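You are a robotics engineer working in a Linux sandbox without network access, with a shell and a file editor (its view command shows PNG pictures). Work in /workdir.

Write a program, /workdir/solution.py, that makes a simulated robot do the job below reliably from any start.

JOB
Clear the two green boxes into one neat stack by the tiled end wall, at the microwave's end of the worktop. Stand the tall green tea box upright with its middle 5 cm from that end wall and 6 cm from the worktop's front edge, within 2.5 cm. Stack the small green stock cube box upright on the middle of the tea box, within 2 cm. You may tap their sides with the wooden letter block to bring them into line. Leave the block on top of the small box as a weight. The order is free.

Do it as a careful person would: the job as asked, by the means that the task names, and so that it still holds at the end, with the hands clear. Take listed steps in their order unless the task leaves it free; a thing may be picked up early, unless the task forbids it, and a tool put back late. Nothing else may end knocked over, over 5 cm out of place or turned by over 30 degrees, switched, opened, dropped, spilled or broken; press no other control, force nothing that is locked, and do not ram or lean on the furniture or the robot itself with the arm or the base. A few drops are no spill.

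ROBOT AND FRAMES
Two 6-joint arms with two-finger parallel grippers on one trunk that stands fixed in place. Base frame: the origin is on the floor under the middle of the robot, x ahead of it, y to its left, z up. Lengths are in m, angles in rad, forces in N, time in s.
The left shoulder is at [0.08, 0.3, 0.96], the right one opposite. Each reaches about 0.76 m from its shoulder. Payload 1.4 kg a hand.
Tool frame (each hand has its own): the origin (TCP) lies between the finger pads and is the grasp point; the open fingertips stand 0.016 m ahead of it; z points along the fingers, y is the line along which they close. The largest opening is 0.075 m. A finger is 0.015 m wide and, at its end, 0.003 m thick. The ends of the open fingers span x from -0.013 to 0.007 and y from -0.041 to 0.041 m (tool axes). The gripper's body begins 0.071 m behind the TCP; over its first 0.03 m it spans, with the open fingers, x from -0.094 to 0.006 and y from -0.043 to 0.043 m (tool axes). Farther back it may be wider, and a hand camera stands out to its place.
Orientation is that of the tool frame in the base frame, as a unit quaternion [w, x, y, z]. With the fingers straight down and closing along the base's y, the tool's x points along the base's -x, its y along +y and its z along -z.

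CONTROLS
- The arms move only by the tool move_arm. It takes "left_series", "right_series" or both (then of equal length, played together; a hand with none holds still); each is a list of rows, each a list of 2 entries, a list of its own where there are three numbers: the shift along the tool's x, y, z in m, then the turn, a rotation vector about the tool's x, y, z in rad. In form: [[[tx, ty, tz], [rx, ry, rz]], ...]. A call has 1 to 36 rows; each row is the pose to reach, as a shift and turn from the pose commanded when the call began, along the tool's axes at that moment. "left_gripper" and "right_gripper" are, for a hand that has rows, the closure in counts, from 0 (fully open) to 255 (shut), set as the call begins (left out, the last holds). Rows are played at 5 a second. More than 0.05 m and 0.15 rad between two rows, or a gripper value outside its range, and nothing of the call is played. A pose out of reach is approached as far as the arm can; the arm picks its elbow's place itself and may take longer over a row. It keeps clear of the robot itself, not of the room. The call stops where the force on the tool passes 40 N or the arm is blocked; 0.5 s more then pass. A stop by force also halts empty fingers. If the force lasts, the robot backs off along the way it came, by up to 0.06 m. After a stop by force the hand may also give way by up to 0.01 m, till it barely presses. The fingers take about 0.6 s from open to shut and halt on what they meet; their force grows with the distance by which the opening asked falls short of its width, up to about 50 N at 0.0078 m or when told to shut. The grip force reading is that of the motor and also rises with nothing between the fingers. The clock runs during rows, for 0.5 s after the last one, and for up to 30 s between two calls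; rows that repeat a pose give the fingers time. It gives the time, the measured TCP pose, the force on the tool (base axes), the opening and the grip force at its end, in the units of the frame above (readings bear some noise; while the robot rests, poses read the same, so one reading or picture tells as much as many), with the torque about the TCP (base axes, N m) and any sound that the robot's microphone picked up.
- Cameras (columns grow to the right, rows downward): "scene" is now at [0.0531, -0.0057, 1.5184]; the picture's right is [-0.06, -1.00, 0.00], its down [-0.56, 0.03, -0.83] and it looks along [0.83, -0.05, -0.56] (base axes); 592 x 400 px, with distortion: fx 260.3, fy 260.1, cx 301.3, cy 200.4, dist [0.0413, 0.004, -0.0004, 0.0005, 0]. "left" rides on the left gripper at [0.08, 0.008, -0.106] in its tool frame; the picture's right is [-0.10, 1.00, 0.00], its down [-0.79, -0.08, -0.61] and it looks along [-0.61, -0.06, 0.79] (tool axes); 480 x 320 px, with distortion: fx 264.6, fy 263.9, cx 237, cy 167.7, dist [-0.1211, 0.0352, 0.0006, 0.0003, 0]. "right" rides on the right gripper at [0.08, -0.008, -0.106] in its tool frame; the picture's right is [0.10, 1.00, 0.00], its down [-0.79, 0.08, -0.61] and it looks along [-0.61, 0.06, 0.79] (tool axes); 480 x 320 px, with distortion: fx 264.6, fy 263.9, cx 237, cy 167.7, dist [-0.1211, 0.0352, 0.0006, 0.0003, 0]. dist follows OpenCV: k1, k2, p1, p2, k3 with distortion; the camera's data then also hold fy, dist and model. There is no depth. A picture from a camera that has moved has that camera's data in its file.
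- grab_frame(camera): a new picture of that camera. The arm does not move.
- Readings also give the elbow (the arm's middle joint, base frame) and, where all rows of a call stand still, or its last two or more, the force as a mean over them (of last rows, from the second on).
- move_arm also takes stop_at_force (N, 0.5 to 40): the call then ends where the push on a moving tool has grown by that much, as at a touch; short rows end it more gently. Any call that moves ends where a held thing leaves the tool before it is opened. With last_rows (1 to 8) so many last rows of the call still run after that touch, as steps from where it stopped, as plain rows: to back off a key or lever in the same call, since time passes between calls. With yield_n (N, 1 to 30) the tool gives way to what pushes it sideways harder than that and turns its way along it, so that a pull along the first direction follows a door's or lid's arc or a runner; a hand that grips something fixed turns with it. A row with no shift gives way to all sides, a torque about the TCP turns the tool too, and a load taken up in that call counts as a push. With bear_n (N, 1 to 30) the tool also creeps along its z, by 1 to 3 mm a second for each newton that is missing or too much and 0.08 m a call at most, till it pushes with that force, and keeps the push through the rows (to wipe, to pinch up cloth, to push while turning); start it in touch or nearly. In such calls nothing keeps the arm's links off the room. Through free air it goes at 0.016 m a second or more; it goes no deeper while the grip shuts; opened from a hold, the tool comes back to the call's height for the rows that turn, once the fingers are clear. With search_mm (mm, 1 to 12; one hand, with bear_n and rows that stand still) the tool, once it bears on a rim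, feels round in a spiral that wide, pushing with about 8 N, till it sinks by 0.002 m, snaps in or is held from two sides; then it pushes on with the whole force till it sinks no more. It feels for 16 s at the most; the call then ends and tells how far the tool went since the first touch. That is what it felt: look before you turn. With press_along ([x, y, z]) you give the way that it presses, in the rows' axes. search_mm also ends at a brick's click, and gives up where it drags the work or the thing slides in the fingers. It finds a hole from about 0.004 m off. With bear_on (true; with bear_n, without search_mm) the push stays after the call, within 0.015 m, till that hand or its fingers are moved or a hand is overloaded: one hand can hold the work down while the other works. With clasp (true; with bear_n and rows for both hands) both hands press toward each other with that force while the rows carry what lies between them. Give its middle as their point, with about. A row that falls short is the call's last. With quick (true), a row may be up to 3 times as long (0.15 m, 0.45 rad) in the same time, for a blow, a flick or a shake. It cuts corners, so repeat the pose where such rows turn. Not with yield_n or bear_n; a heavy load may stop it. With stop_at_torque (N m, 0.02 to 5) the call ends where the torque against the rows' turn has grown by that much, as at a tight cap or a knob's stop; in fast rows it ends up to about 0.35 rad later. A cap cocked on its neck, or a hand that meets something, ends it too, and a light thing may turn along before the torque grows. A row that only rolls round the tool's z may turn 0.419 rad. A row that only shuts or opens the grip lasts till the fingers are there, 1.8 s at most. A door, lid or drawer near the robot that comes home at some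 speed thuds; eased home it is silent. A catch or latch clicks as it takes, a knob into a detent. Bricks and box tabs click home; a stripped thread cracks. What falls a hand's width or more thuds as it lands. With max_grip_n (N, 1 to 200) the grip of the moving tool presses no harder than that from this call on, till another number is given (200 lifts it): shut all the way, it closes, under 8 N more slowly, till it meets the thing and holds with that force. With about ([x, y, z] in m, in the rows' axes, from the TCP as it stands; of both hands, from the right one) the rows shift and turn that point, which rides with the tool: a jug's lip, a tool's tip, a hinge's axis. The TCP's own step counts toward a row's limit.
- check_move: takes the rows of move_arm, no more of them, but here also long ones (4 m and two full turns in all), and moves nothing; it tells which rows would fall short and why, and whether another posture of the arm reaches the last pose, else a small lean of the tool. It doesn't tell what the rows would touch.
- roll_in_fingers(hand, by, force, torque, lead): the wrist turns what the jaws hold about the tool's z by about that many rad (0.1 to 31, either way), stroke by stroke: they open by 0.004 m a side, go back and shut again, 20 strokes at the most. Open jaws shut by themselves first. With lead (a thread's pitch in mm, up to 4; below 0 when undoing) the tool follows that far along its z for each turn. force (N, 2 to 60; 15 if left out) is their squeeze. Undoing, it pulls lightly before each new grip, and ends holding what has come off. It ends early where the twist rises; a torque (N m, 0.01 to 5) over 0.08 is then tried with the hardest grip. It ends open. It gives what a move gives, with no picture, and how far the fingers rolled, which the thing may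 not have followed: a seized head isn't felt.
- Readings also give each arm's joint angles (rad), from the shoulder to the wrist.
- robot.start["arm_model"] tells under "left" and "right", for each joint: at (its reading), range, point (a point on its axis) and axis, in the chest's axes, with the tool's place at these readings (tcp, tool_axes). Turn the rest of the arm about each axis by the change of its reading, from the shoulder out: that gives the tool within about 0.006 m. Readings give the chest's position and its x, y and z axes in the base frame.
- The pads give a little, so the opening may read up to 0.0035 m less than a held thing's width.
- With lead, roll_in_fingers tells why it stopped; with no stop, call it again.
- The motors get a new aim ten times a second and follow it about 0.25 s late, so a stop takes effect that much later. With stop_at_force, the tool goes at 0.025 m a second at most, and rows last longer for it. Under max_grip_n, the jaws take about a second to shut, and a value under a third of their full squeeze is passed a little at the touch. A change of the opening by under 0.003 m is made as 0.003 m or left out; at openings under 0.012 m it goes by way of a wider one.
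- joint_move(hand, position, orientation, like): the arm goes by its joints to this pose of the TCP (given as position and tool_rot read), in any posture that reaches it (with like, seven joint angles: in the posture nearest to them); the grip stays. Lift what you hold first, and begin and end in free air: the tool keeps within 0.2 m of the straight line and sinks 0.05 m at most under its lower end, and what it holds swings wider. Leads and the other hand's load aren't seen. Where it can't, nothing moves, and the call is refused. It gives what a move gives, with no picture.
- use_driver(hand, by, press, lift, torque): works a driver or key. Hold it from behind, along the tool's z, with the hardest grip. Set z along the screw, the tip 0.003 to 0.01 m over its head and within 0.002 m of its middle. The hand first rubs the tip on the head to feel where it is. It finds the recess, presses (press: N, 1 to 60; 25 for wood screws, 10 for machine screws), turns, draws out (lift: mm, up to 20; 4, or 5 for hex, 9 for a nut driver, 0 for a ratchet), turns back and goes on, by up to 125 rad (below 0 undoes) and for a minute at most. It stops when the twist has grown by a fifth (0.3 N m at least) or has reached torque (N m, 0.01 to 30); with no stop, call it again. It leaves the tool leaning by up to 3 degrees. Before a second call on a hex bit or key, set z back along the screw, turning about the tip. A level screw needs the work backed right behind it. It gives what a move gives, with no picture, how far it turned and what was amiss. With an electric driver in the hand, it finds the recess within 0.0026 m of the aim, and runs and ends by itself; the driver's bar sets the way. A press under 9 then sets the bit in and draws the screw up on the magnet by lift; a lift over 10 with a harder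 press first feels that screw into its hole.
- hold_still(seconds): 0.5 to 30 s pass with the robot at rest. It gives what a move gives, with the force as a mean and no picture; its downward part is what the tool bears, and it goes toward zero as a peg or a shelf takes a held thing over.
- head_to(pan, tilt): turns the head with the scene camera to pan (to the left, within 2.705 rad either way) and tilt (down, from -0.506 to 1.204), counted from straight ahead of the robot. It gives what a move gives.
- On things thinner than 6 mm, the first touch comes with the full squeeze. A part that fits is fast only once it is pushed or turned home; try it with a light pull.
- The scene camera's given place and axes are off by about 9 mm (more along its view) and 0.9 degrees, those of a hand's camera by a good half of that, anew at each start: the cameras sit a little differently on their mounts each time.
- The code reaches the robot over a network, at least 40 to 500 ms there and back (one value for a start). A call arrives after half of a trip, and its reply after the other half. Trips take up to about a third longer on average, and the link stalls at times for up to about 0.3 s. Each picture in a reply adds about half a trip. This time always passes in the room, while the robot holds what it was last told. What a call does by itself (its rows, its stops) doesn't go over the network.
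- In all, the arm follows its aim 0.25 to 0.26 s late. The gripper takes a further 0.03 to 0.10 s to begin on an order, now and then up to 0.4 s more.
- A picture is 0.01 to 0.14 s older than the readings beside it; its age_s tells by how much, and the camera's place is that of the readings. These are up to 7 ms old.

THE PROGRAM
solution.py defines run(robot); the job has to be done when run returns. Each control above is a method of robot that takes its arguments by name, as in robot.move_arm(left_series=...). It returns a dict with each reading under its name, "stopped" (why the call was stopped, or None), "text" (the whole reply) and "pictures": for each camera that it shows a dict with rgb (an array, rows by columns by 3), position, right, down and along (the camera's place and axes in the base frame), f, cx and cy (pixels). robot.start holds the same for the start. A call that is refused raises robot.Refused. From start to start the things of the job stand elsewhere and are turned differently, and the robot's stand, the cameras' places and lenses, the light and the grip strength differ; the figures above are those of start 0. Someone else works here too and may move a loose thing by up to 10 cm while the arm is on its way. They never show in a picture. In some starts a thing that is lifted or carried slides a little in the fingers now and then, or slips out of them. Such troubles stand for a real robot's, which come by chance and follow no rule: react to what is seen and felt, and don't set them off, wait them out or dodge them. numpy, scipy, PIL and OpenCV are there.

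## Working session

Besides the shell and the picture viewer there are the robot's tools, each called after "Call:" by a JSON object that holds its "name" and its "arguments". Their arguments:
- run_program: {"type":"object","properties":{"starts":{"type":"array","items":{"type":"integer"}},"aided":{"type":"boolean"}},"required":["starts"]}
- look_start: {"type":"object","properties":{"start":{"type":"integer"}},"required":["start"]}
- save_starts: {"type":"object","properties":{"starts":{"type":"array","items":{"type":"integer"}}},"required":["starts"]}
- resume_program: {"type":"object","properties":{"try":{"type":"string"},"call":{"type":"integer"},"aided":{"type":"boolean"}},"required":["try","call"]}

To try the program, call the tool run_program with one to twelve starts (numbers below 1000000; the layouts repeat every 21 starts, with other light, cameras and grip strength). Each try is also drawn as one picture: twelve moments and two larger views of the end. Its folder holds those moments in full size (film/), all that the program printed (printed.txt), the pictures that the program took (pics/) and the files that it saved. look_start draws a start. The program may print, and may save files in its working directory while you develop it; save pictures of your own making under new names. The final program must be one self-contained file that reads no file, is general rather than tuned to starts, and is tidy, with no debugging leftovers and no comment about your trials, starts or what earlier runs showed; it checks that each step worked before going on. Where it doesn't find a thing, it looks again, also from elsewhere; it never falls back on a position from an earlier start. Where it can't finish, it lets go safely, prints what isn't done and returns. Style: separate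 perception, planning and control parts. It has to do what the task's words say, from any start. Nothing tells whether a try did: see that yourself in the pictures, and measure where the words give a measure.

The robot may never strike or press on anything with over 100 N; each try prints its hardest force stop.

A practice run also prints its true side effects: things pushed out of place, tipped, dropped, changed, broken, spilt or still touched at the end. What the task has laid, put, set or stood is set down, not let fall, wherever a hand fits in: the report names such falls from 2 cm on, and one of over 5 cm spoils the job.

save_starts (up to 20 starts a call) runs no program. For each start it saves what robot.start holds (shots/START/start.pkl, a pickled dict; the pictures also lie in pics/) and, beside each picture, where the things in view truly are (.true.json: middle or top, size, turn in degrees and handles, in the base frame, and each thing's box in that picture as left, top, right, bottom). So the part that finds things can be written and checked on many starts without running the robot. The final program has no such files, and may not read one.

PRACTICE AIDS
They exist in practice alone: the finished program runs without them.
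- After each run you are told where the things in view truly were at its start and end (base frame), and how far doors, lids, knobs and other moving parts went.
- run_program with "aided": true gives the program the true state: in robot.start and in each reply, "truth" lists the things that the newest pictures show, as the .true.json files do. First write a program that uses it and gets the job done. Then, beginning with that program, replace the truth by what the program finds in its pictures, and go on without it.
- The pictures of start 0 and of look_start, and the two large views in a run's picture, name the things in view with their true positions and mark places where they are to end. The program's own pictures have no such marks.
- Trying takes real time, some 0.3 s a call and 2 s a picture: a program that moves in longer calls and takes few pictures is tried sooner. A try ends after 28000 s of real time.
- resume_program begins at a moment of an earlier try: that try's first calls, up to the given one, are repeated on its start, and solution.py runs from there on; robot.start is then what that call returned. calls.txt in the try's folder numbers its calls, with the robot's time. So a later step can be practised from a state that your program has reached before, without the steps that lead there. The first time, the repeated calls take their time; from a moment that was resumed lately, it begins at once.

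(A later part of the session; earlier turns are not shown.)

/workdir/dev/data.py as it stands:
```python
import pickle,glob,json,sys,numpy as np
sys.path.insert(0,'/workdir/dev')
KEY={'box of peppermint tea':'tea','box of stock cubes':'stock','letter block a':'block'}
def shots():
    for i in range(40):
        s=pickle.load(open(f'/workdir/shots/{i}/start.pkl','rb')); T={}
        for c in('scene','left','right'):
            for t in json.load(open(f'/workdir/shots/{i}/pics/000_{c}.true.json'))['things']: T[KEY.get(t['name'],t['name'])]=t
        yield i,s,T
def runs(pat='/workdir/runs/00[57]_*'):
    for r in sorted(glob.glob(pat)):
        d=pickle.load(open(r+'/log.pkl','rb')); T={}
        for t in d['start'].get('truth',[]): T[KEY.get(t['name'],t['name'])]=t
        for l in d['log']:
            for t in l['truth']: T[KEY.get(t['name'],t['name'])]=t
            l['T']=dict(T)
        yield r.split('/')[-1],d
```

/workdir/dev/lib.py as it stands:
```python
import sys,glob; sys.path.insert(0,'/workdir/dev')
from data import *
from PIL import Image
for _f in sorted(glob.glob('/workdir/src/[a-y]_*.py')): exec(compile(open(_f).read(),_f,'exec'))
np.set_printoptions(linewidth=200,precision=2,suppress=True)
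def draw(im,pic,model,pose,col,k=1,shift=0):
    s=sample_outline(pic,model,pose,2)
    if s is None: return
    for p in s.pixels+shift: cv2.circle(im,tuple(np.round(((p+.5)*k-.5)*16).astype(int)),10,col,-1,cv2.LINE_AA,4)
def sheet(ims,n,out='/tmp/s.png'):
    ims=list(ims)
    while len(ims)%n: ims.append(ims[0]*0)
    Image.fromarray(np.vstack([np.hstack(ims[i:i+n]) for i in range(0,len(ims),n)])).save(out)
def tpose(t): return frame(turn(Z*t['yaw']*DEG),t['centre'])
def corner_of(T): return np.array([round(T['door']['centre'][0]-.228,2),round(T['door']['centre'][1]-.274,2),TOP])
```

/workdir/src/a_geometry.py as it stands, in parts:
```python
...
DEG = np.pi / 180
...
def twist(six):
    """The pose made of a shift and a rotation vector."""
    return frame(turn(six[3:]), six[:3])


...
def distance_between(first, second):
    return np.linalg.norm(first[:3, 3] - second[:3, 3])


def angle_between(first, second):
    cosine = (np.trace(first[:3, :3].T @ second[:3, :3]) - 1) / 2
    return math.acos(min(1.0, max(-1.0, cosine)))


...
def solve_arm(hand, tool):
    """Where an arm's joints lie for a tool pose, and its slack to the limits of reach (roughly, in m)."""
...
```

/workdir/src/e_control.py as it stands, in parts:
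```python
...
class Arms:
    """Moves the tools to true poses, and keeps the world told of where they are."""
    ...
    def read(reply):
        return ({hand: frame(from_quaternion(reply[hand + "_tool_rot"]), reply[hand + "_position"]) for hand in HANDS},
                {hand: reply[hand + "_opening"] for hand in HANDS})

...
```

```bash
cd /workdir; cat src/c_world.py; cat src/z_record.py; cat dev/rp.py dev/sum.sh dev/ed.py
```

```text
RESTING_TURNS = {
    "tea": [np.eye(3), turn(X * np.pi / 2), turn(Y * np.pi / 2)],
    "stock": [np.eye(3), turn(X * np.pi), turn(X * np.pi / 2), turn(Y * np.pi / 2)],
    "block": [np.eye(3)],
}
CARRIERS = {"tea": [], "stock": ["tea"], "block": ["tea", "stock"]}


def arm_groups(hand):
    return [hand + " joints", hand + " fixed", hand + " wander"]


class World:
    """What the pictures have shown: the things, the worktop's corner, and how cameras and arms err."""

    FOUND = 0.5
    SUPPORTED = 0.6
    SURPRISING = 30
    WANDER = np.array([0.002] * 3 + [0.5 * DEG] * 3)

    def __init__(self, readings, openings):
        self.estimate = Estimate()
        self.estimate.reset("scene", [0.004, 0.004, 0.008] + [0.55 * DEG] * 3)
        self.forget_corner()
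        for hand in HANDS:
            self.estimate.reset(hand + " mount", [0.003, 0.003, 0.007] + [0.5 * DEG] * 3)
            self.estimate.reset(hand + " joints", np.array([0.9, 1.2, 1.2, 2.2, 1.7, 2.0]) * DEG)
            self.estimate.reset(hand + " fixed", [0.002] * 3 + [0.6 * DEG] * 3)
            self.estimate.reset(hand + " wander", self.WANDER)
        self.mounts, self.calibrated = {}, set()
        self.turns, self.holders = {}, {}
        self.readings = readings
        self.note_arms(readings, openings)

    # ---- the current belief

    def corner(self, state=None):
        return np.append(self.estimate.get("corner", state), TOP)

    def knows(self, name):
        return name in self.turns

    def own_pose(self, name, state=None):
        """A thing's pose in the base frame or, while it is held, in the tool's frame."""
        value = self.estimate.get(name, state)
        return frame(turn(value[3:]) @ self.turns[name], value[:3])

    def pose(self, name, state=None):
        own = self.own_pose(name, state)
        return self.tool(self.holders[name], state) @ own if name in self.holders else own

    def loose_things(self):
        return {name: self.pose(name) for name in self.turns if name not in self.holders}

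    def tool(self, hand, state=None):
        """Where a tool truly is."""
        return self.readings[hand] @ self.arm_error(hand, self.levers[hand], state)

    def arm_error(self, hand, levers, state=None):
        """The true tool pose in the frame of the pose that the arm reads."""
        joints, fixed, wander = (self.estimate.get(group, state) for group in arm_groups(hand))
        return twist(joints @ levers + fixed + wander)

    def reading_for(self, hand, tool):
        """What the arm will read when its tool truly has this pose."""
        reading = tool
        for _ in range(2):
            reading = tool @ inverse(self.arm_error(hand, joint_levers(hand, reading)))
        return reading

    def mount(self, hand, state=None):
        return self.mounts[hand] @ twist(self.estimate.get(hand + " mount", state))

    # ---- changes

    def note_arms(self, readings, openings):
        """Takes in new readings. The farther an arm has gone, the less is known of its small errors."""
        for hand in HANDS:
            before, now = self.readings[hand], readings[hand]
            travel = distance_between(before, now) / 0.2 + angle_between(before, now) / 0.7
            self.estimate.fade(hand + " wander", math.exp(-travel - 0.02), self.WANDER)
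        self.readings, self.openings = readings, openings
        self.levers = {hand: joint_levers(hand, readings[hand]) for hand in HANDS}

    def note_head_turn(self):
        self.estimate.loosen("scene", [0.001] * 3 + [0.4 * DEG] * 3)

    def put(self, name, pose, spread):
        self.forget(name)
        self.turns[name] = pose[:3, :3]
        self.estimate.reset(name, spread, np.append(pose[:3, 3], np.zeros(3)))

    def put_resting(self, name, pose, shift_spread, turn_spread):
        self.put(name, pose, [shift_spread, shift_spread, 0.0005, 0.002, 0.002, turn_spread])

    def put_held(self, name, hand):
        """The fingers have shut on a thing, which centres it and squares it to them."""
        pose = inverse(self.tool(hand)) @ self.pose(name)
        self.put(name, shifted(squared(pose, Y), -Y * pose[1, 3]), [0.002, 0.001, 0.002] + [1.5 * DEG] * 3)
        self.holders[name] = hand

    def forget(self, name):
        self.turns.pop(name, None)
        self.holders.pop(name, None)

    def forget_corner(self):
        self.estimate.reset("corner", [0.1, 0.1], [0.5, -0.5])
        self.corner_found = False

    # ---- views

    def view(self, camera, data):
        picture = Picture(data)
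        if camera not in HANDS:
            bodies = [body for hand in HANDS for body in arm_bodies(hand, self.tool(hand), self.openings[hand])]
            return View(self, picture, None, ["scene"],
                        lambda state: picture.given_pose @ twist(self.estimate.get("scene", state)), bodies)
        self.mounts.setdefault(camera, inverse(self.readings[camera]) @ picture.given_pose)
        if camera not in self.calibrated and camera not in self.holders.values() and self.openings[camera] > 0.05:
            self.calibrate_mount(camera, picture, self.openings[camera])
        bodies = [apply(self.tool(camera), body) for body in hand_bodies(self.openings[camera])]
        return View(self, picture, camera, arm_groups(camera) + [camera + " mount"],
                    lambda state: self.tool(camera, state) @ self.mount(camera, state), bodies)

    def calibrate_mount(self, hand, picture, opening):
        """Finds how a hand's camera sits from the outline of its own fingers."""
        matcher = Matcher(picture, finger_lines(opening), picture.cover([], 0))
        poses = [shifted(inverse(self.mount(hand)), Z * depth) for depth in np.arange(-0.021, 0.022, 0.003)]
        match = matcher.search(poses, 22)
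        fit = fit_outlines(self.estimate, [Track("fingers", [hand + " mount"], lambda s: inverse(self.mount(hand, s)),
                                                 matcher, poses[match.index], match.shift)])
        if fit.support["fingers"] > 0.9 and fit.surprise < self.SURPRISING:
            self.estimate.accept(fit)
            self.calibrated.add(hand)


class View:
    """One picture, and the ways to learn about the world from it."""

    def __init__(self, world, picture, hand, groups, camera_of, robot_bodies):
        self.world, self.estimate, self.picture, self.hand = world, world.estimate, picture, hand
        self.groups, self.camera_of, self.seen = groups, camera_of, set()
        self.screens = [apply(self.from_base(), body) for body in robot_bodies]

    def from_base(self, state=None):
        return inverse(self.camera_of(state))

    def subject(self, name):
        """A model, the groups that its pose in the camera depends on, and that pose as a function."""
        world = self.world
        if name in ("edge", "wall"):
            return (FRONT_EDGE if name == "edge" else WALL_FOOT, self.groups + ["corner"],
                    lambda state: self.from_base(state) @ frame(None, world.corner(state)))
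        groups = {name, *self.groups, *(arm_groups(world.holders[name]) if name in world.holders else ())}
        return Cuboid(name), sorted(groups), lambda state: self.from_base(state) @ world.pose(name, state)

    def matcher(self, name, model, depth):
        """A matcher that leaves out the robot and things in front, and expects no outline against the other box."""
        in_front, behind, margin = list(self.screens), [], 3 if self.hand else 2
        for other in self.world.turns.keys() - {name}:
            pose = self.from_base() @ self.world.pose(other)
            if pose[2, 3] < depth or {name, other} == {"tea", "stock"}:
                (in_front if pose[2, 3] < depth else behind).append(apply(pose, corners(SIZES[other])))
        return Matcher(self.picture, model, self.picture.cover(in_front, margin), self.picture.cover(behind, margin))

    def would_show(self, name, share):
        """Whether that share of a thing's outline would be in plain view, were it where it is believed to be."""
        model, _, pose_of = self.subject(name)
        pose = pose_of(None)
        samples = sample_outline(self.picture, model, pose, 7)
        if samples is None or pose[2, 3] < 0.05 or not self.picture.holds(self.picture.project(pose[None, :3, 3]))[0]:
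            return False
        return self.matcher(name, model, pose[2, 3]).visible_share(samples.pixels) > share

    def track(self, name, leeway=0.0):
        """Searches near the expected place, and up to leeway (m) beyond what the belief allows."""
        model, groups, pose_of = self.subject(name)
        pose = pose_of(None)
        samples = sample_outline(self.picture, model, pose, 7)
        if samples is None or len(samples.points) < 6:
            return None
        middle = samples.points.mean(axis=0, keepdims=True) if model.hue is None else np.zeros((1, 3))
        centre = apply(pose, middle)[0]
        if centre[2] < 0.05:
            return None
        matcher = self.matcher(name, model, np.inf if model.hue is None else centre[2])
        visible = matcher.visible_share(samples.pixels)
        if visible < 0.25:
            return None
        spread = self.estimate.spread(groups, lambda state: np.append(
            apply(pose_of(state), middle), turn_vector(pose_of(state) @ inverse(pose))))
        sight = centre / np.linalg.norm(centre)
        reach = (3 * spread[:2].max() + leeway) * self.picture.focal[0] / centre[2] + 3
        if model.hue is None:
            poses = [frame(turn(sight * roll)) @ pose for roll in ladder(2.5 * spread[5], DEG)]
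        elif self.hand and self.world.holders.get(name) == self.hand:
            upright, across = self.from_base()[:3, 2], self.from_base()[:3, :3] @ self.world.tool(self.hand)[:3, 1]
            poses = [shifted(turned(pose, across * tilt), sight * depth - upright * drop)
                     for drop in np.arange(0, 0.026, 0.005) for depth in ladder(0.005, 0.005)
                     for tilt in ladder(12 * DEG, 6 * DEG)]
            reach = 12
        else:
            upright = self.from_base()[:3, 2]
            poses = [shifted(turned(pose, upright * yaw), sight * depth)
                     for depth in ladder(2.5 * spread[2] + leeway, 0.035 * centre[2])
                     for yaw in ladder(2 * np.linalg.norm(spread[3:] * upright), 9 * DEG)]
        match = matcher.search(poses, reach)
        if match.score < World.FOUND * (0.3 + 0.7 * visible):
            return None
        return Track(name, groups, pose_of, matcher, poses[match.index], match.shift)

    def learn(self, focus=()):
        """Fits all that is where it is expected. Things in focus are sought more widely, and may have
        shifted. Returns the names of what was seen."""
        before = self.estimate.snapshot()
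        tracks = []
        for name in ["edge", *focus, *(other for other in self.world.turns if other not in focus), "wall"]:
            track = None if name in self.seen else self.track(name, 0.012 if name in focus else 0.0)
            if track:
                tracks.append(track)
                if name == "edge":
                    fit = fit_outlines(self.estimate, tracks)
                    if fit.surprise < World.SURPRISING:
                        self.estimate.accept(fit)
        self.estimate.accept(before)
        loosened = False
        while tracks:
            fit = fit_outlines(self.estimate, tracks)
            worst = min(tracks, key=lambda track: fit.support[track.name])
            if fit.surprise < World.SURPRISING and fit.support[worst.name] > World.SUPPORTED:
                self.estimate.accept(fit)
                self.seen |= {track.name for track in tracks}
                return self.seen
            doubted = [track.name for track in tracks if track.name in focus]
            if doubted and not loosened and (worst.name in focus or fit.surprise >= World.SURPRISING):
                for name in doubted:
                    self.loosen(name)
                loosened = True
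            else:
                tracks = [track for track in tracks if track is not worst]
        self.estimate.accept(before)
        return self.seen

    def loosen(self, name):
        if name in self.world.holders:
            self.estimate.loosen(name, [0.01, 0, 0.01, 0, 10 * DEG, 0])
        else:
            self.estimate.loosen(name, [0.015, 0.015, 0, 0, 0, 10 * DEG])

    def find_corner(self):
        """Sweeps the front edge and then the foot of the end wall through the picture."""
        for index, (name, way) in enumerate((("edge", X), ("wall", Y))):
            model, groups, pose_of = self.subject(name)
            matcher = self.matcher(name, model, np.inf)
            start, axis = pose_of(None), self.from_base()[:3, :3] @ way
            poses = [shifted(start, axis * step) for step in ladder(0.2, 0.005)]
            match = matcher.search(poses, 1)
            fit = fit_outlines(self.estimate, [Track(name, groups, pose_of, matcher, poses[match.index], match.shift)])
            if match.score < World.FOUND or fit.support[name] < World.SUPPORTED:
                self.world.forget_corner()
                return
            self.estimate.accept(fit)
        self.seen |= {"edge", "wall"}
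        self.world.corner_found = True

    def blobs(self, name, hidden):
        """Middles and radii of the patches that have the thing's telling colour."""
        layers = self.picture.layers
        if name == "block":
            usual = cv2.blur(layers["red"], (41, 41))
            mask = (layers["red"] > np.maximum(usual, 0.2) + 0.13) & (layers["blue"] > -0.4)
        else:
            mask = self.picture.hues["green"] > 0.3
        mask = cv2.morphologyEx((mask & (hidden == 0)).astype(np.uint8), cv2.MORPH_CLOSE, np.ones((5, 5), np.uint8))
        _, _, stats, middles = cv2.connectedComponentsWithStats(mask)
        return [(middle, max(stat[2:4]) / 2) for stat, middle in zip(stats[1:], middles[1:])
                if stat[4] > (5 if name == "block" else 25)]

    def places(self, name):
        """Points on the worktop and on other things, where this one could be standing."""
        ahead, along = np.mgrid[0:0.26:0.01, 0.01:1.1:0.01].reshape(2, -1)
        free = (ahead < 0.2) | (along > 0.44)
        groups = [np.column_stack([ahead, along, 0 * ahead])[free] + self.world.corner()]
        for other, pose in self.world.loose_things().items():
            if other in CARRIERS[name]:
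                groups.append((pose[:3, 3] + Z * half_height(other, pose))[None])
        return groups

    def find(self, name):
        """Searches the whole worktop for a thing whose place is not known."""
        self.world.forget(name)
        model, camera = Cuboid(name), self.from_base()
        matcher = self.matcher(name, model, 0.0)
        period = np.pi / 2 if name == "block" else np.pi
        best = (World.FOUND, None)
        for (middle, radius), places in itertools.product(self.blobs(name, matcher.hidden), self.places(name)):
            seen = apply(camera, places + Z * model.size[2] / 2)
            size = model.size.max() * self.picture.focal[0] / np.maximum(seen[:, 2], 0.05)
            miss = np.linalg.norm(self.picture.project(seen) - middle, axis=1)
            near = np.flatnonzero((miss < 0.6 * size + radius) & (seen[:, 2] > 0.1) & (radius > 0.1 * size))
            depths = np.round(np.log(seen[near, 2]) / (0.08 if self.hand else 10))
            for depth in set(depths):
                index = min(near[depths == depth], key=lambda i: miss[i])
                for tipped, rest in enumerate(RESTING_TURNS[name]):
                    turns = [turn(Z * yaw) @ rest for yaw in np.arange(0, period, 10 * DEG)]
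                    if name == "stock" and tipped > 1:
                        turns += [turn(Z * np.pi) @ rotation for rotation in turns]
                    score, pose = self.scan(name, matcher, turns, places[index], radius + 0.4 * size[index])
                    if np.linalg.norm((places - pose[:3, 3])[:, :2], axis=1).min() < 0.035:
                        best = max(best, (score - 0.03 * bool(tipped), pose), key=lambda entry: entry[0])
        if best[1] is not None:
            self.world.put_resting(name, best[1], 0.01, 6 * DEG)
            if name not in self.learn([name]):
                self.world.forget(name)

    def scan(self, name, matcher, turns, place, reach):
        """The best pose near a place, among these turns, and its score."""
        camera, support = self.from_base(), place[2]
        for reach in (reach, 4):
            poses = [resting(name, frame(rotation, place), support) for rotation in turns]
            match = matcher.search([camera @ pose for pose in poses], reach)
            centre = poses[match.index][:3, 3]
            pixels = self.picture.project(apply(camera, centre + 0.001 * np.array([0 * X, X, Y])))
            slopes = (pixels[1:] - pixels[0]).T / 0.001
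            place = centre + np.append(np.linalg.lstsq(slopes, match.shift, rcond=0.25)[0], 0)
        return match.score, resting(name, frame(turns[match.index], place), support)




# ---------------------------------------------------------------- practice only
import copy, pickle, time, traceback
_KEY = {'box of peppermint tea': 'tea', 'box of stock cubes': 'stock', 'letter block a': 'block', 'door': 'door'}
class _Rec:
    def __init__(s, robot):
        s.r = robot; s.start = robot.start; s.Refused = robot.Refused; s.T = {}; s.t = 0; s.n = 0; s.fresh = set()
        s.f = open('trace.txt', 'w'); s.looks = []; s.calls = [(0, {}, {a: b for a, b in robot.start.items() if a not in ('pictures', 'truth')})]; s.note(robot.start); s.last = robot.start
    def say(s, *a): print('%3d %5.1f' % (s.n, s.t), *a, file=s.f, flush=True)
    def note(s, r):
        s.t = r.get('time_s', s.t); s.fresh = set()
        for t in r.get('truth') or []:
            if t['name'] in _KEY: s.T[_KEY[t['name']]] = t; s.fresh.add(_KEY[t['name']])
    def __getattr__(s, name):
        f = getattr(s.r, name)
        def call(**k):
            r = f(**k); s.n += 1; s.note(r)
            if name == 'move_arm': s.last = r; s.calls.append((s.n, k, {a: b for a, b in r.items() if a not in ('pictures', 'truth')}))
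            return r
        return call
def _fmt(v, k=1e3): return '[' + ' '.join('%.0f' % (x * k) for x in v) + ']'
def _errs(w, rec):
    T = rec.T; out = ''
    if 'door' not in T: return ''
    c = np.array([round(T['door']['centre'][0] - .228, 2), round(T['door']['centre'][1] - .274, 2), TOP])
    out = 'cor' + _fmt((w.corner() - c)[:2])
    for n in SIZES:
        if w.knows(n) and n in rec.fresh:
            p = w.pose(n)
            out += ' %s%s%s %.0f' % (n[:2], '*' if n in w.holders else '', _fmt(p[:3, 3] - T[n]['centre']), wrapped(math.atan2(p[1, 0], p[0, 0]) / DEG - T[n]['yaw'], 90 if n == 'block' else 180))
    return out
def _state(w):
    d = copy.deepcopy({k: v for k, v in w.__dict__.items() if k != 'estimate'}); d['estimate'] = copy.deepcopy(w.estimate.__dict__); return d
_run = run
def run(robot):
    rec = _Rec(robot); depth = [0]; cur = {}
    def wrap(cls, name, before=None, after=None):
        f = getattr(cls, name)
        def g(self, *a, **k):
            if before: before(self, *a, **k)
            r = f(self, *a, **k)
            if after: after(self, r, *a, **k)
            return r
        setattr(cls, name, g)
    def on_view(w, camera, data):
        cur['cam'] = camera
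        rec.looks.append(dict(n=rec.n, cam=camera, data=data, state=_state(w), T=copy.deepcopy(rec.T), fresh=set(rec.fresh), acts=[]))
    wrap(World, 'view', on_view)
    def learned(v, r, focus=()):
        rec.looks[-1]['acts'].append(('learn', list(focus), r))
        rec.say('  look#%d' % (len(rec.looks) - 1), cur['cam'], list(focus), '->', ','.join(sorted(r)), '|', _errs(v.world, rec))
    wrap(View, 'learn', None, learned)
    wrap(View, 'find', lambda v, name: rec.say('  find', name))
    def followed(a, r, hand, tools, pace):
        t = a.world.tool(hand); e = tools[-1]; L = rec.last; held = [n for n, h in a.world.holders.items() if h == hand and n in rec.fresh]
        rec.say('    move', hand[0], _fmt(e[:3, 3]), 'err', _fmt(t[:3, 3] - e[:3, 3]), _fmt(turn_vector(t @ inverse(e)), 1 / DEG), 'lead', _fmt(a.aims[hand][:3, 3] - a.world.readings[hand][:3, 3]), 'F', _fmt(L[hand + '_ft_force'], 1),
                *['%s %s y%.0f t%.0f' % (n, _fmt(rec.T[n]['centre']), rec.T[n]['yaw'], rec.T[n]['tilt']) for n in held])
    wrap(Arms, 'follow', None, followed)
    wrap(Arms, 'set_opening', None, lambda a, r, hand, o, **k: rec.say('    grip', hand[0], '%.0f ->%.1f' % (o * 1e3, a.world.openings[hand] * 1e3), rec.last[hand + '_grasp_force']))
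    def truth(): return ' '.join('%s%s y%.0f t%.0f' % (n[:2], _fmt(rec.T[n]['centre']), rec.T[n]['yaw'], rec.T[n]['tilt']) for n in SIZES if n in rec.T)
    def planned(w, plan):
        P = w.world.pose(plan.name)
        if isinstance(plan, Push): rec.say('PUSH', plan.name, plan.hand, 'to', _fmt(plan.outcome[:2, 3]), 'yaw %.0f' % (math.atan2(plan.outcome[1, 0], plan.outcome[0, 0]) / DEG), '|', truth())
        else: rec.say('TRANSFER', plan.name, plan.hand, 'az%.0f p%.0f' % (azimuth_of(P @ plan.grip) / DEG, pitch_of(P @ plan.grip) / DEG), 'to', _fmt(plan.route[-1][:3, 3]), 'm%.0f' % (plan.merit * 1e3), '|', truth())
    wrap(Worker, 'transfer', planned); wrap(Worker, 'push', planned)
    for name in ('set_down', 'line_up', 'abandon', 'withdraw', 'survey'):
        wrap(Worker, name, lambda w, *a, name=name: rec.say(' ' + name))
    init = Setback.__init__
    def sb(self, *a): init(self, *a); rec.say('SETBACK', *a, '|', truth())
    Setback.__init__ = sb
    t0 = time.process_time()
    try: _run(rec)
    except Exception: traceback.print_exc(file=rec.f); print(traceback.format_exc()[-600:])
    finally:
        rec.say('END', truth(), 'cpu %.0f' % (time.process_time() - t0)); pickle.dump(rec.looks, open('looks.pkl', 'wb')); pickle.dump(rec.calls, open('calls.pkl', 'wb'))
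from lib import *
import copy
def looks(run): return pickle.load(open(glob.glob('/workdir/runs/'+run)[0]+'/looks.pkl','rb'))
def world_of(l):
    w=World.__new__(World); d=copy.deepcopy(l['state']); e=Estimate(); e.__dict__.update(d.pop('estimate')); w.__dict__.update(d); w.estimate=e; return w
def overlay(v,rgb,k=1,mask=None):
    im=cv2.resize(rgb,None,fx=k,fy=k,interpolation=cv2.INTER_CUBIC)
    if mask is not None:
        m=cv2.resize(mask,None,fx=k,fy=k,interpolation=cv2.INTER_NEAREST); cs,_=cv2.findContours(m,cv2.RETR_LIST,cv2.CHAIN_APPROX_NONE); cv2.drawContours(im,cs,-1,(0,255,255),1)
    for n in ['edge','wall']+list(v.world.turns):
        m,_,po=v.subject(n); draw(im,v.picture,m,po(None),(255,0,255),k)
    return im
def probe(v,name,leeway=.012):
    F=World.FOUND; World.FOUND=-9; sc=[]; S=Matcher.search
    def s(self,*a): r=S(self,*a); sc.append(r); return r
    Matcher.search=s; t=v.track(name,leeway); Matcher.search=S; World.FOUND=F
    if t is None: return name+': no track'
    f=fit_outlines(v.estimate,[t]); return '%s: score %.2f shift %s support %.2f surprise %.0f'%(name,sc[0].score,t.shift,f.support[name],f.surprise)
def crop(im,v,name,k,half=60):
    c=v.picture.project(v.subject(name)[2](None)[None,:3,3])[0]; c=np.clip(c,half,(v.picture.width-half,v.picture.height-half)).astype(int)
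    return im[(c[1]-half)*k:(c[1]+half)*k,(c[0]-half)*k:(c[0]+half)*k]
#!/bin/bash
# events of the runs with that prefix
for d in /workdir/runs/$1_*; do echo "== $(basename $d)"; grep -h "${2:-SETBACK\|END\|PUSH\|Error}" $d/trace.txt | sed 's/; the commanded pose is now the measured one//' | cut -c1-200; done
def sub(path,*pairs):
    path='/workdir/src/'+path; s=open(path).read()
    for a,b in zip(pairs[::2],pairs[1::2]):
        assert s.count(a)==1,(s.count(a),a)
        s=s.replace(a,b)
    open(path,'w').write(s)
def cut(path,start,end,new):
    path='/workdir/src/'+path; s=open(path).read()
    assert s.count(start)==1,(s.count(start),start)
    a=s.index(start); b=s.index(end,a) if end else len(s)
    open(path,'w').write(s[:a]+new+s[b:])
```

```bash
cd /workdir; ls runs | tail -8; ./dev/sum.sh 011 | cut -c1-170; sed -n '/^ 8[5-9]/,/^125/p' runs/011_*_1/trace.txt 2>/dev/null| cut -c1-170 | head -60
```

```text
010_start4
010_start5
011_start1
011_start12
011_start17
011_start2
011_start5
011_start6
== 011_start1
116 137.5 SETBACK the hand does not get to the tea box | te[651 34 975] y-175 t0 st[686 -284 940] y-180 t0 bl[683 -170 930] y89 t0
146 173.0 SETBACK the hand does not get to the tea box | te[651 34 975] y-175 t0 st[686 -284 940] y-180 t0 bl[683 -170 930] y89 t0
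176 208.5 SETBACK the hand does not get to the tea box | te[651 34 975] y-175 t0 st[686 -284 940] y-180 t0 bl[683 -170 930] y89 t0
206 244.1 SETBACK the hand does not get to the tea box | te[651 34 975] y-175 t0 st[686 -284 940] y-180 t0 bl[683 -170 930] y89 t0
236 279.9 SETBACK the hand does not get to the tea box | te[651 34 975] y-175 t0 st[686 -284 940] y-180 t0 bl[683 -170 930] y89 t0
292 342.6 SETBACK the tea box has slid in the fingers | te[573 37 980] y166 t3 st[686 -284 940] y-180 t0 bl[683 -170 930] y89 t0
449 528.0 SETBACK the right hand is held back | te[579 -488 981] y169 t15 st[576 -455 1081] y170 t6 bl[683 -170 930] y89 t0
486 581.6 SETBACK stopped in row 9 (right hand): the held thing left the tool | te[583 -470 975] y168 t0 st[608 -350 940] y171 t0 bl[683 -170 930] y89 t0
508 613.5 SETBACK stopped in row 9 (right hand): the held thing left the tool | te[583 -470 975] y168 t0 st[610 -344 940] y166 t0 bl[683 -170 930] y89 t0
610 745.3 END te[584 -471 975] y169 t0 st[580 -475 1070] y169 t0 bl[574 -479 1120] y80 t0 cpu 30
== 011_start12
 74  98.3 PUSH tea left to [632 -38] yaw 123 | te[626 7 975] y-87 t0 st[635 -290 940] y-179 t0 bl[626 -171 930] y-89 t0
223 304.7 END te[537 -483 975] y-16 t0 st[534 -482 1070] y166 t0 bl[530 -479 1120] y-102 t0 cpu 16
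== 011_start17
 62  78.3 PUSH tea left to [686 -18] yaw 140 | te[670 70 975] y-99 t0 st[687 -328 940] y-180 t0 bl[679 -177 930] y97 t0
 77 108.7 PUSH tea left to [703 -26] yaw 141 | te[679 34 975] y-80 t0 st[687 -328 940] y-180 t0 bl[679 -177 930] y97 t0
 95 135.0 END te[702 -33 975] y-53 t0 st[687 -328 940] y-180 t0 bl[679 -177 930] y97 t0 cpu 15
== 011_start2
192 266.9 END te[537 -481 975] y165 t0 st[536 -483 1070] y167 t0 bl[529 -481 1120] y-102 t0 cpu 13
== 011_start5
 67 110.3 PUSH tea left to [663 28] yaw 128 | te[658 73 975] y98 t0 st[686 -294 940] y-179 t0 bl[686 -174 930] y-179 t0
 83 141.2 PUSH tea left to [670 25] yaw 133 | te[660 70 975] y100 t0 st[686 -294 940] y-179 t0 bl[686 -174 930] y-179 t0
 96 167.3 PUSH tea left to [671 21] yaw 133 | te[660 68 975] y102 t0 st[686 -294 940] y-179 t0 bl[686 -174 930] y-179 t0
111 196.3 PUSH tea left to [674 16] yaw 134 | te[662 65 975] y104 t0 st[686 -294 940] y-179 t0 bl[686 -174 930] y-179 t0
121 218.9 PUSH tea left to [677 13] yaw 136 | te[663 62 975] y106 t0 st[686 -294 940] y-179 t0 bl[686 -174 930] y-179 t0
132 243.2 PUSH tea left to [684 7] yaw 140 | te[666 56 975] y109 t0 st[686 -294 940] y-179 t0 bl[686 -174 930] y-179 t0
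144 269.1 PUSH tea left to [683 15] yaw 134 | te[670 51 975] y113 t0 st[686 -294 940] y-179 t0 bl[686 -174 930] y-179 t0
155 292.6 PUSH tea left to [693 7] yaw 142 | te[676 42 975] y119 t0 st[686 -294 940] y-179 t0 bl[686 -174 930] y-179 t0
191 354.1 SETBACK the tea box has slid in the fingers | te[682 28 986] y132 t1 st[686 -294 940] y-179 t0 bl[686 -174 930] y-179 t0
215 397.2 SETBACK the tea box has slid in the fingers | te[678 29 986] y132 t1 st[686 -294 940] y-179 t0 bl[686 -174 930] y-179 t0
256 475.0 SETBACK the right hand is held back | te[587 1 975] y179 t0 st[686 -294 940] y-179 t0 bl[686 -174 930] y-179 t0
262 488.3 SETBACK the right hand is held back | te[587 1 975] y179 t0 st[686 -294 940] y-179 t0 bl[686 -174 930] y-179 t0
268 501.5 SETBACK the right hand is held back | te[587 1 975] y179 t0 st[686 -294 940] y-179 t0 bl[686 -174 930] y-179 t0
274 514.8 SETBACK the right hand is held back | te[587 1 975] y179 t0 st[686 -294 940] y-179 t0 bl[686 -174 930] y-179 t0
280 527.9 SETBACK the right hand is held back | te[587 1 975] y179 t0 st[686 -294 940] y-179 t0 bl[686 -174 930] y-179 t0
286 540.9 SETBACK the right hand is held back | te[587 1 975] y179 t0 st[686 -294 940] y-179 t0 bl[686 -174 930] y-179 t0
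292 554.3 SETBACK the right hand is held back | te[587 1 975] y179 t0 st[686 -294 940] y-179 t0 bl[686 -174 930] y-179 t0
298 567.4 SETBACK the right hand is held back | te[587 1 975] y179 t0 st[686 -294 940] y-179 t0 bl[686 -174 930] y-179 t0
304 580.5 SETBACK the right hand is held back | te[587 1 975] y179 t0 st[686 -294 940] y-179 t0 bl[686 -174 930] y-179 t0
310 593.8 SETBACK the right hand is held back | te[587 1 975] y179 t0 st[686 -294 940] y-179 t0 bl[686 -174 930] y-179 t0
316 606.9 SETBACK the right hand is held back | te[587 1 975] y179 t0 st[686 -294 940] y-179 t0 bl[686 -174 930] y-179 t0
322 620.0 SETBACK the right hand is held back | te[587 1 975] y179 t0 st[686 -294 940] y-179 t0 bl[686 -174 930] y-179 t0
328 633.2 SETBACK the right hand is held back | te[587 1 975] y179 t0 st[686 -294 940] y-179 t0 bl[686 -174 930] y-179 t0
334 646.5 SETBACK the right hand is held back | te[587 1 975] y179 t0 st[686 -294 940] y-179 t0 bl[686 -174 930] y-179 t0
340 659.7 SETBACK the right hand is held back | te[587 1 975] y179 t0 st[686 -294 940] y-179 t0 bl[686 -174 930] y-179 t0
346 673.0 SETBACK the right hand is held back | te[587 1 975] y179 t0 st[686 -294 940] y-179 t0 bl[686 -174 930] y-179 t0
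352 685.9 SETBACK the right hand is held back | te[587 1 975] y179 t0 st[686 -294 940] y-179 t0 bl[686 -174 930] y-179 t0
354 689.3 END te[587 1 975] y179 t0 st[686 -294 940] y-179 t0 bl[686 -174 930] y-179 t0 cpu 30
== 011_start6
 55  79.5 PUSH tea left to [613 16] yaw 124 | te[610 56 975] y-85 t0 st[632 -241 940] y-180 t0 bl[629 -118 930] y-89 t0
 81 120.2 SETBACK the tea box has slid in the fingers | te[620 15 989] y-57 t1 st[632 -241 940] y-180 t0 bl[629 -118 930] y-89 t0
 96 144.1 SETBACK the tea box is not where it was | te[591 -35 975] y-57 t0 st[632 -241 940] y-180 t0 bl[629 -118 930] y-89 t0
143 209.4 SETBACK the tea box has slid in the fingers | te[536 -25 993] y-2 t0 st[632 -241 940] y-180 t0 bl[629 -118 930] y-89 t0
175 253.3 SETBACK the tea box has slid in the fingers | te[536 -436 982] y-14 t1 st[632 -241 940] y-180 t0 bl[629 -118 930] y-89 t0
189 275.1 SETBACK the right hand is held back | te[538 -436 975] y-15 t0 st[632 -241 940] y-180 t0 bl[629 -118 930] y-89 t0
320 450.4 END te[540 -437 975] y-15 t0 st[536 -436 1070] y167 t0 bl[531 -436 1120] y-101 t0 cpu 23
```

```bash
cd /workdir; cat > /tmp/c.py <<'E'
import pickle,sys,numpy as np
c=pickle.load(open(sys.argv[1]+'/calls.pkl','rb'))
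a,b=int(sys.argv[2]),int(sys.argv[3])
for n,k,r in c:
    if a<=n<=b:
        h='right' if 'right_series' in k else 'left'
        print(n,h,len(k[h+'_series']),np.round(r[h+'_position'],3),np.round(r[h+'_joint angles'],2), r['text'][:200].split('\n')[0] if len(sys.argv)<5 else r['text'])
E
python /tmp/c.py runs/011_start1 80 116; python /tmp/c.py runs/011_start1 93 93 1; awk '$1>=80 && $1<=100' runs/011_start1/trace.txt | cut -c1-170
```

```text
80 right 10 [ 0.683 -0.171  0.951] [0.26 0.85 0.   0.98 0.38 1.81 0.14] time_s: 97.0
82 right 4 [ 0.691 -0.17   0.935] [0.26 0.87 0.   1.04 0.26 1.81 0.15] time_s: 98.8
83 right 4 [ 0.691 -0.17   0.936] [0.26 0.87 0.   1.04 0.27 1.81 0.15] time_s: 100.2
84 right 5 [ 0.687 -0.171  0.928] [0.25 0.88 0.   1.04 0.29 1.8  0.15] time_s: 102.1
85 right 8 [ 0.639 -0.168  0.939] [0.28 0.64 0.   1.42 0.11 1.82 0.17] time_s: 104.3
86 right 5 [ 0.571 -0.166  0.97 ] [0.33 0.39 0.   1.63 0.21 1.85 0.2 ] time_s: 105.9
88 right 10 [ 0.31  -0.335  0.95 ] [-0.3  -0.64  0.    2.54  0.47  1.24 -0.37] time_s: 108.9
90 right 5 [ 0.308 -0.334  0.949] [-0.3  -0.64  0.    2.55  0.47  1.23 -0.37] time_s: 111.2
91 right 14 [0.53  0.036 1.049] [0.75 0.65 0.   0.94 0.67 2.13 0.42] time_s: 114.7
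93 right 7 [0.586 0.032 1.027] [ 0.71  0.63  0.    1.37 -0.14  2.2   0.18] time_s: 117.0
94 right 2 [0.589 0.032 1.022] [ 0.71  0.65  0.    1.35 -0.13  2.21  0.19] time_s: 118.0
95 right 2 [0.59  0.033 1.027] [ 0.71  0.65  0.    1.34 -0.12  2.22  0.19] time_s: 119.0
96 right 2 [0.59  0.034 1.028] [ 0.71  0.65  0.    1.33 -0.12  2.22  0.19] time_s: 120.1
97 right 2 [0.592 0.034 1.03 ] [ 0.71  0.65  0.    1.32 -0.12  2.22  0.19] time_s: 121.1
99 right 2 [0.591 0.033 1.044] [ 0.71  0.63  0.    1.32 -0.12  2.22  0.19] time_s: 122.4
100 right 3 [0.59  0.032 1.041] [ 0.71  0.63  0.    1.32 -0.1   2.22  0.2 ] time_s: 123.6
101 right 2 [0.59  0.031 1.04 ] [ 0.71  0.63  0.    1.32 -0.1   2.22  0.19] time_s: 124.7
102 right 2 [0.59  0.031 1.041] [ 0.71  0.63  0.    1.31 -0.1   2.22  0.19] time_s: 125.7
103 right 2 [0.591 0.032 1.037] [ 0.71  0.64  0.    1.31 -0.1   2.22  0.2 ] time_s: 126.8
105 right 2 [0.591 0.031 1.037] [ 0.71  0.64  0.    1.31 -0.1   2.22  0.2 ] time_s: 128.1
106 right 2 [0.591 0.031 1.037] [ 0.71  0.64  0.    1.31 -0.1   2.22  0.21] time_s: 129.1
107 right 2 [0.591 0.031 1.037] [ 0.71  0.64  0.    1.31 -0.1   2.22  0.2 ] time_s: 130.1
108 right 2 [0.591 0.032 1.037] [ 0.71  0.64  0.    1.31 -0.1   2.22  0.2 ] time_s: 131.1
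109 right 2 [0.591 0.032 1.037] [ 0.71  0.64  0.    1.31 -0.1   2.22  0.2 ] time_s: 132.2
111 right 2 [0.591 0.032 1.037] [ 0.71  0.64  0.    1.31 -0.1   2.22  0.2 ] time_s: 133.4
112 right 2 [0.591 0.031 1.038] [ 0.71  0.64  0.    1.31 -0.1   2.22  0.21] time_s: 134.4
113 right 2 [0.591 0.032 1.037] [ 0.71  0.64  0.    1.31 -0.1   2.22  0.21] time_s: 135.4
114 right 2 [0.592 0.031 1.038] [ 0.71  0.64  0.    1.31 -0.1   2.22  0.2 ] time_s: 136.4
115 right 2 [0.591 0.032 1.038] [ 0.71  0.64  0.    1.31 -0.1   2.22  0.2 ] time_s: 137.5
93 right 7 [0.586 0.032 1.027] [ 0.71  0.63  0.    1.37 -0.14  2.2   0.18] time_s: 117.0
left_position: [0.3099, 0.3329, 0.9608]
left_tool_rot: [0.384, 0.093, 0.918, -0.031]
left_ft_force: [0.8, 0.2, 0.1]
left_torque: [-0.03, 0.01, 0.05]
left_opening: 0.075
left_grasp_force: 0.1
left_joint angles: [-0.284, -0.606, 0.0, 2.47, 0.545, 1.244, -0.361]
left_elbow: [-0.0648, 0.2629, 1.1773]
right_position: [0.5863, 0.0317, 1.027]
right_tool_rot: [0.622, -0.019, 0.782, 0.021]
right_ft_force: [-0.5, -0.8, 1.7]
right_torque: [-0.04, 0.0, 0.04]
right_opening: 0.0746
right_grasp_force: 0.1
right_joint angles: [0.71, 0.627, 0.0, 1.367, -0.141, 2.203, 0.18]
right_elbow: [0.1929, -0.1861, 1.1738]
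right joints allow a turn about the tool's z of: [1.745, -2.269]
chest position: [-0.0, 0.0002, 0.96]
chest axes: [[1.0, 0.0, 0.0], [0.0, 1.0, 0.0], [0.0, 0.0, 1.0]]
head pan, tilt: [-0.353, 0.798]
 80  97.0     move r [680 -163 951] err [-2 -2 -2] [-0 -1 -0] lead [4 -2 -0] F [-5 -1 -2] block [675 -171 943] y89 t2
 81  97.0   look#21 right ['block'] -> block,stock | cor[-1 7] te[0 8 0] -2 st[4 7 0] 0 bl*[-0 9 3] 0
 81  97.0  line_up
 81  97.0  set_down
 82  98.8     move r [678 -162 930] err [8 1 4] [0 -4 -0] lead [-7 -6 -26] F [0 0 4] block [683 -170 930] y89 t0
 83 100.2     move r [678 -162 930] err [8 1 5] [0 -3 -0] lead [-7 -6 -23] F [-6 -1 -0] block [683 -170 930] y89 t0
 84 102.1     grip r 64 ->63.6 0.1
 85 104.3     move r [635 -161 942] err [-0 2 -4] [1 -2 0] lead [0 1 10] F [6 2 -0]
 86 105.9     move r [572 -161 976] err [-6 1 -8] [0 -1 0] lead [1 0 10] F [3 1 -1]
 87 105.9   look#22 right ['block'] -> block,stock,tea | cor[-2 6] te[-0 9 0] -2 st[3 7 0] 0 bl[-0 7 0] 1
 88 108.9     move r [310 -330 960] err [-3 -1 -11] [-0 -2 -0] lead [-3 0 11] F [3 -0 2]
 88 108.9  survey
 89 108.9   look#23 scene ['tea', 'stock', 'block'] -> block,edge,stock,tea,wall | cor[-2 6] te[-0 9 0] -2 st[3 7 0] 0 bl[1 8 0] 2
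 89 108.9 TRANSFER tea right az3 p75 to [581 -476 975] m6 | te[651 34 975] y-175 t0 st[686 -284 940] y-180 t0 bl[683 -170 930] y89 t0
 90 111.2     grip r 75 ->74.6 0.1
 91 114.7     move r [530 37 1049] err [-6 3 -2] [1 -2 1] lead [5 0 0] F [-5 -6 -3]
 92 114.7   look#24 right ['tea'] -> block,tea | cor[-2 5] te[-1 8 0] -2 st[3 6 -0] 0 bl[1 7 0] 2
 93 117.0     move r [585 38 1024] err [-2 -1 -2] [1 -2 1] lead [4 -3 -5] F [-0 -1 2]
 94 118.0     move r [585 38 1024] err [0 -0 -6] [1 -1 0] lead [5 -2 1] F [-5 -3 -1]
 95 119.0     move r [585 38 1024] err [1 0 -1] [1 -2 -0] lead [5 -1 -0] F [-4 -4 -1]
 96 120.1     move r [585 38 1024] err [1 1 -1] [1 -2 -0] lead [6 -0 1] F [-2 -2 -1]
 97 121.1     move r [585 38 1024] err [3 2 2] [2 -2 -0] lead [5 -1 -0] F [-4 -3 -0]
 98 121.1   look#25 right ['tea'] -> tea | cor[-2 5] te[-1 7 0] -2 st[3 6 -0] 0 bl[1 7 0] 2
 99 122.4     move r [585 38 1024] err [4 3 15] [2 -3 -0] lead [4 -3 14] F [3 2 -1]
100 123.6     move r [585 38 1024] err [3 1 12] [2 -2 -0] lead [5 -2 8] F [-2 -2 -2]
```

```bash
cd /workdir; awk '$1>=100 && $1<=116' runs/011_start1/trace.txt | cut -c1-150; cat > /tmp/c2.py <<'E'
import sys; sys.path.insert(0,'/workdir/dev')
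from lib import *
c=pickle.load(open(sys.argv[1]+'/calls.pkl','rb'))
a,b=int(sys.argv[2]),int(sys.argv[3])
aims=Arms.read(c[0][2])[0]
for n,k,r in c[1:]:
    h='right' if 'right_series' in k else 'left'
    row=k[h+'_series'][-1]; rd=Arms.read(r)[0][h]
    aim=aims[h]@twist(np.array(row[0]+row[1]))
    astray=distance_between(rd,aim)>.04 or angle_between(rd,aim)>10*DEG
    aims[h]=rd if r['stopped'] or astray else aim
    if a<=n<=b:
        extra=[l for l in r['text'].split('\n') if not l.startswith(('left','right_','chest','head','time','right joints'))]
        print(n,h[0],'q',np.round(solve_arm(h,rd).angles/DEG,1),'lead',np.round((solve_arm(h,aim).angles-solve_arm(h,rd).angles)/DEG,1),'sl %.0f'%(solve_arm(h,aim).slack*1e3),extra)
E
python /tmp/c2.py runs/011_start1 88 118;  python /tmp/c2.py runs/011_start5 245 264
```

```text
100 123.6     move r [585 38 1024] err [3 1 12] [2 -2 -0] lead [5 -2 8] F [-2 -2 -2]
101 124.7     move r [585 38 1024] err [3 1 11] [1 -2 -0] lead [6 -1 3] F [-6 -5 -2]
102 125.7     move r [585 38 1024] err [2 1 12] [1 -2 -0] lead [6 -0 -2] F [-3 -3 -1]
103 126.8     move r [585 38 1024] err [3 1 8] [1 -2 -0] lead [6 -1 -2] F [-4 -4 -1]
104 126.8   look#26 right ['tea'] -> tea | cor[-2 5] te[-1 7 0] -2 st[3 6 -0] 0 bl[1 6 0] 2
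105 128.1     move r [585 38 1024] err [4 1 8] [1 -2 -1] lead [5 -1 1] F [-1 0 0]
106 129.1     move r [585 38 1024] err [4 1 8] [2 -2 -1] lead [5 -2 4] F [0 0 0]
107 130.1     move r [585 38 1024] err [4 1 8] [1 -2 -0] lead [5 -1 3] F [1 1 -0]
108 131.1     move r [585 38 1024] err [3 2 8] [1 -2 -0] lead [5 -1 3] F [0 0 2]
109 132.2     move r [585 38 1024] err [4 1 8] [1 -2 -0] lead [5 -1 3] F [0 0 2]
110 132.2   look#27 right ['tea'] -> tea | cor[-2 5] te[-1 7 0] -2 st[3 6 -0] 0 bl[1 6 0] 2
111 133.4     move r [585 37 1024] err [4 1 8] [1 -2 -1] lead [5 -1 5] F [2 1 1]
112 134.4     move r [585 37 1024] err [4 1 8] [2 -2 -1] lead [4 -1 6] F [1 0 -0]
113 135.4     move r [585 37 1024] err [4 1 8] [2 -2 -1] lead [4 -1 7] F [0 -1 -1]
114 136.4     move r [585 37 1024] err [4 0 9] [1 -2 -1] lead [4 -1 7] F [3 2 1]
115 137.5     move r [585 37 1024] err [4 1 9] [1 -2 -1] lead [4 -1 7] F [2 2 -0]
116 137.5   look#28 right ['tea'] -> tea | cor[-2 5] te[-1 7 0] -2 st[3 6 -0] 0 bl[1 6 0] 2
116 137.5 SETBACK the hand does not get to the tea box | te[651 34 975] y-175 t0 st[686 -284 940] y-180 t0 bl[683 -170 930] y89 t0
116 137.5  withdraw
88 r q [-16.8 -36.5 145.6  26.9  19.  -21.3] lead [-0.2  1.  -4.1  5.2  0.1 -0.5] sl 70 []
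90 r q [-16.9 -37.  146.   26.8  19.1 -21.1] lead [-0.1  1.5 -4.5  5.2  0.  -0.7] sl 70 []
91 r q [ 42.9  37.2  54.4  38.2 -32.3  24.2] lead [-0.6  4.7 -9.7  7.5  0.8  0.9] sl 19 []
93 r q [ 40.7  35.9  78.3  -8.1 -36.3  10.3] lead [-0.6  1.4 -3.1  4.4  0.5  0.8] sl 72 []
94 r q [ 40.7  37.   77.   -7.  -36.5  10.8] lead [-0.6  1.3 -3.9  4.5  0.2  1.2] sl 68 []
95 r q [ 40.7  36.9  76.7  -7.2 -36.8  11.1] lead [-0.5  1.6 -4.6  5.5  0.3  1.2] sl 65 []
96 r q [ 40.7  37.1  76.1  -6.8 -37.   11.2] lead [-0.5  1.6 -4.5  5.1  0.5  1.2] sl 64 []
97 r q [ 40.7  37.2  75.6  -6.9 -36.9  11.1] lead [-0.5  1.5 -4.5  5.4  0.4  1.3] sl 63 []
99 r q [ 40.6  36.   75.5  -7.  -36.9  11.1] lead [-0.6  0.3 -4.7  5.7  0.4  1.7] sl 63 []
100 r q [ 40.5  36.1  75.5  -6.1 -36.8  11.7] lead [-0.6  1.1 -4.8  5.4  0.3  1.3] sl 62 []
101 r q [ 40.6  36.2  75.4  -5.9 -37.   11. ] lead [-0.6  1.5 -4.7  5.3  0.6  0.9] sl 62 []
102 r q [ 40.6  36.1  75.5  -6.1 -37.1  11. ] lead [-0.6  2.  -4.9  5.6  0.5  1.3] sl 62 []
103 r q [ 40.6  36.6  75.1  -5.7 -37.1  11.2] lead [-0.6  1.9 -4.6  5.1  0.5  1.4] sl 62 []
105 r q [ 40.5  36.6  75.2  -5.8 -37.2  11.2] lead [-0.6  1.6 -4.6  5.5  0.6  1.7] sl 62 []
106 r q [ 40.5  36.5  75.3  -5.8 -37.   11.9] lead [-0.6  1.4 -4.8  5.5  0.3  1.3] sl 62 []
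107 r q [ 40.5  36.5  75.2  -5.7 -37.   11.2] lead [-0.5  1.4 -4.7  5.4  0.3  1. ] sl 62 []
108 r q [ 40.6  36.6  75.2  -5.7 -37.1  11.2] lead [-0.5  1.4 -4.6  5.4  0.5  1.3] sl 62 []
109 r q [ 40.6  36.6  75.2  -5.7 -37.   11.2] lead [-0.5  1.4 -4.7  5.5  0.4  1.5] sl 62 []
111 r q [ 40.6  36.6  75.1  -5.6 -37.3  11.7] lead [-0.6  1.2 -4.6  5.4  0.7  1.5] sl 62 []
112 r q [ 40.5  36.5  75.2  -5.8 -37.2  11.7] lead [-0.5  1.1 -4.7  5.7  0.4  1.4] sl 62 []
113 r q [ 40.6  36.6  75.1  -5.6 -37.2  11.8] lead [-0.5  1.  -4.6  5.4  0.5  1.1] sl 62 []
114 r q [ 40.5  36.6  75.1  -5.8 -37.2  11.4] lead [-0.5  1.  -4.6  5.7  0.5  1.1] sl 62 []
115 r q [ 40.6  36.6  75.1  -5.8 -37.3  11.4] lead [-0.5  1.  -4.6  5.5  0.6  1.3] sl 62 []
117 r q [ 47.4  21.8  93.1  -9.5 -43.1  13.2] lead [-0.5 -0.1 -3.5  4.7  0.4  1.5] sl 94 []
118 r q [-17.7 -36.1 145.6  27.5  19.3 -21.5] lead [ 0.8  2.3 -4.8  4.1 -0.7 -0. ] sl 71 []
246 l q [-36.6  34.2  80.   -1.2  32.9 -15.6] lead [-0.   0.4  0.3 -0.7  0.2  0.3] sl 85 []
247 l q [-36.6  34.2  80.   -1.4  33.  -15.5] lead [-0.   0.4  0.3 -0.5  0.1  0.2] sl 85 []
248 l q [-40.9  23.8  92.3  -2.6  36.3 -17.3] lead [-0.2 -0.7  0.1  0.3  0.4 -0.4] sl 107 []
249 l q [-42.7  24.   72.9  40.1  32.6 -31.4] lead [-0.1  0.5 -0.6  0.4 -0.3 -0.4] sl 66 []
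251 l q [ 19.2 -32.9 140.4  34.  -21.5  19.1] lead [-0.5  0.3  0.2  0.1  0.  -0.3] sl 72 []
253 r q [-19.7 -39.2 151.2  20.9  25.  -19.7] lead [  2.4   2.6 -10.   11.2  -3.4  -0.2] sl 70 []
254 r q [ 47.   14.9  88.9  24.8 -37.2  31.7] lead [ -0.9   6.4 -14.   12.9   1.7   1.6] sl 72 []
255 r q [ 46.4  16.5  87.7  26.2 -37.7  33.1] lead [ -1.3   5.7 -12.8  11.5   1.6   1.2] sl 72 []
256 r q [ 46.   17.2  87.7  25.8 -38.4  33. ] lead [ -1.3   5.7 -12.9  11.9   2.2   1. ] sl 71 []
257 r q [-19.1 -40.1 151.9  21.   24.6 -19.7] lead [ 2.6  2.3 -9.5 11.1 -3.6  0.1] sl 68 []
259 r q [-19.1 -40.1 151.9  21.   24.5 -19.6] lead [ 2.6  2.3 -9.5 11.1 -3.6  0. ] sl 68 []
260 r q [ 46.9  15.7  87.6  25.8 -36.9  31.8] lead [ -0.8   5.7 -12.8  11.9   1.4   1.5] sl 71 []
261 r q [ 46.5  17.   87.4  25.9 -37.4  32.7] lead [ -1.3   5.5 -12.6  11.9   1.4   1.5] sl 71 []
262 r q [ 45.8  17.9  86.8  26.3 -38.   33.4] lead [ -1.1   5.2 -12.1  11.5   1.8   1.1] sl 71 []
263 r q [-19.3 -40.1 151.8  21.   24.5 -19.8] lead [ 2.8  2.3 -9.5 11.1 -3.6  0.2] sl 68 []
```

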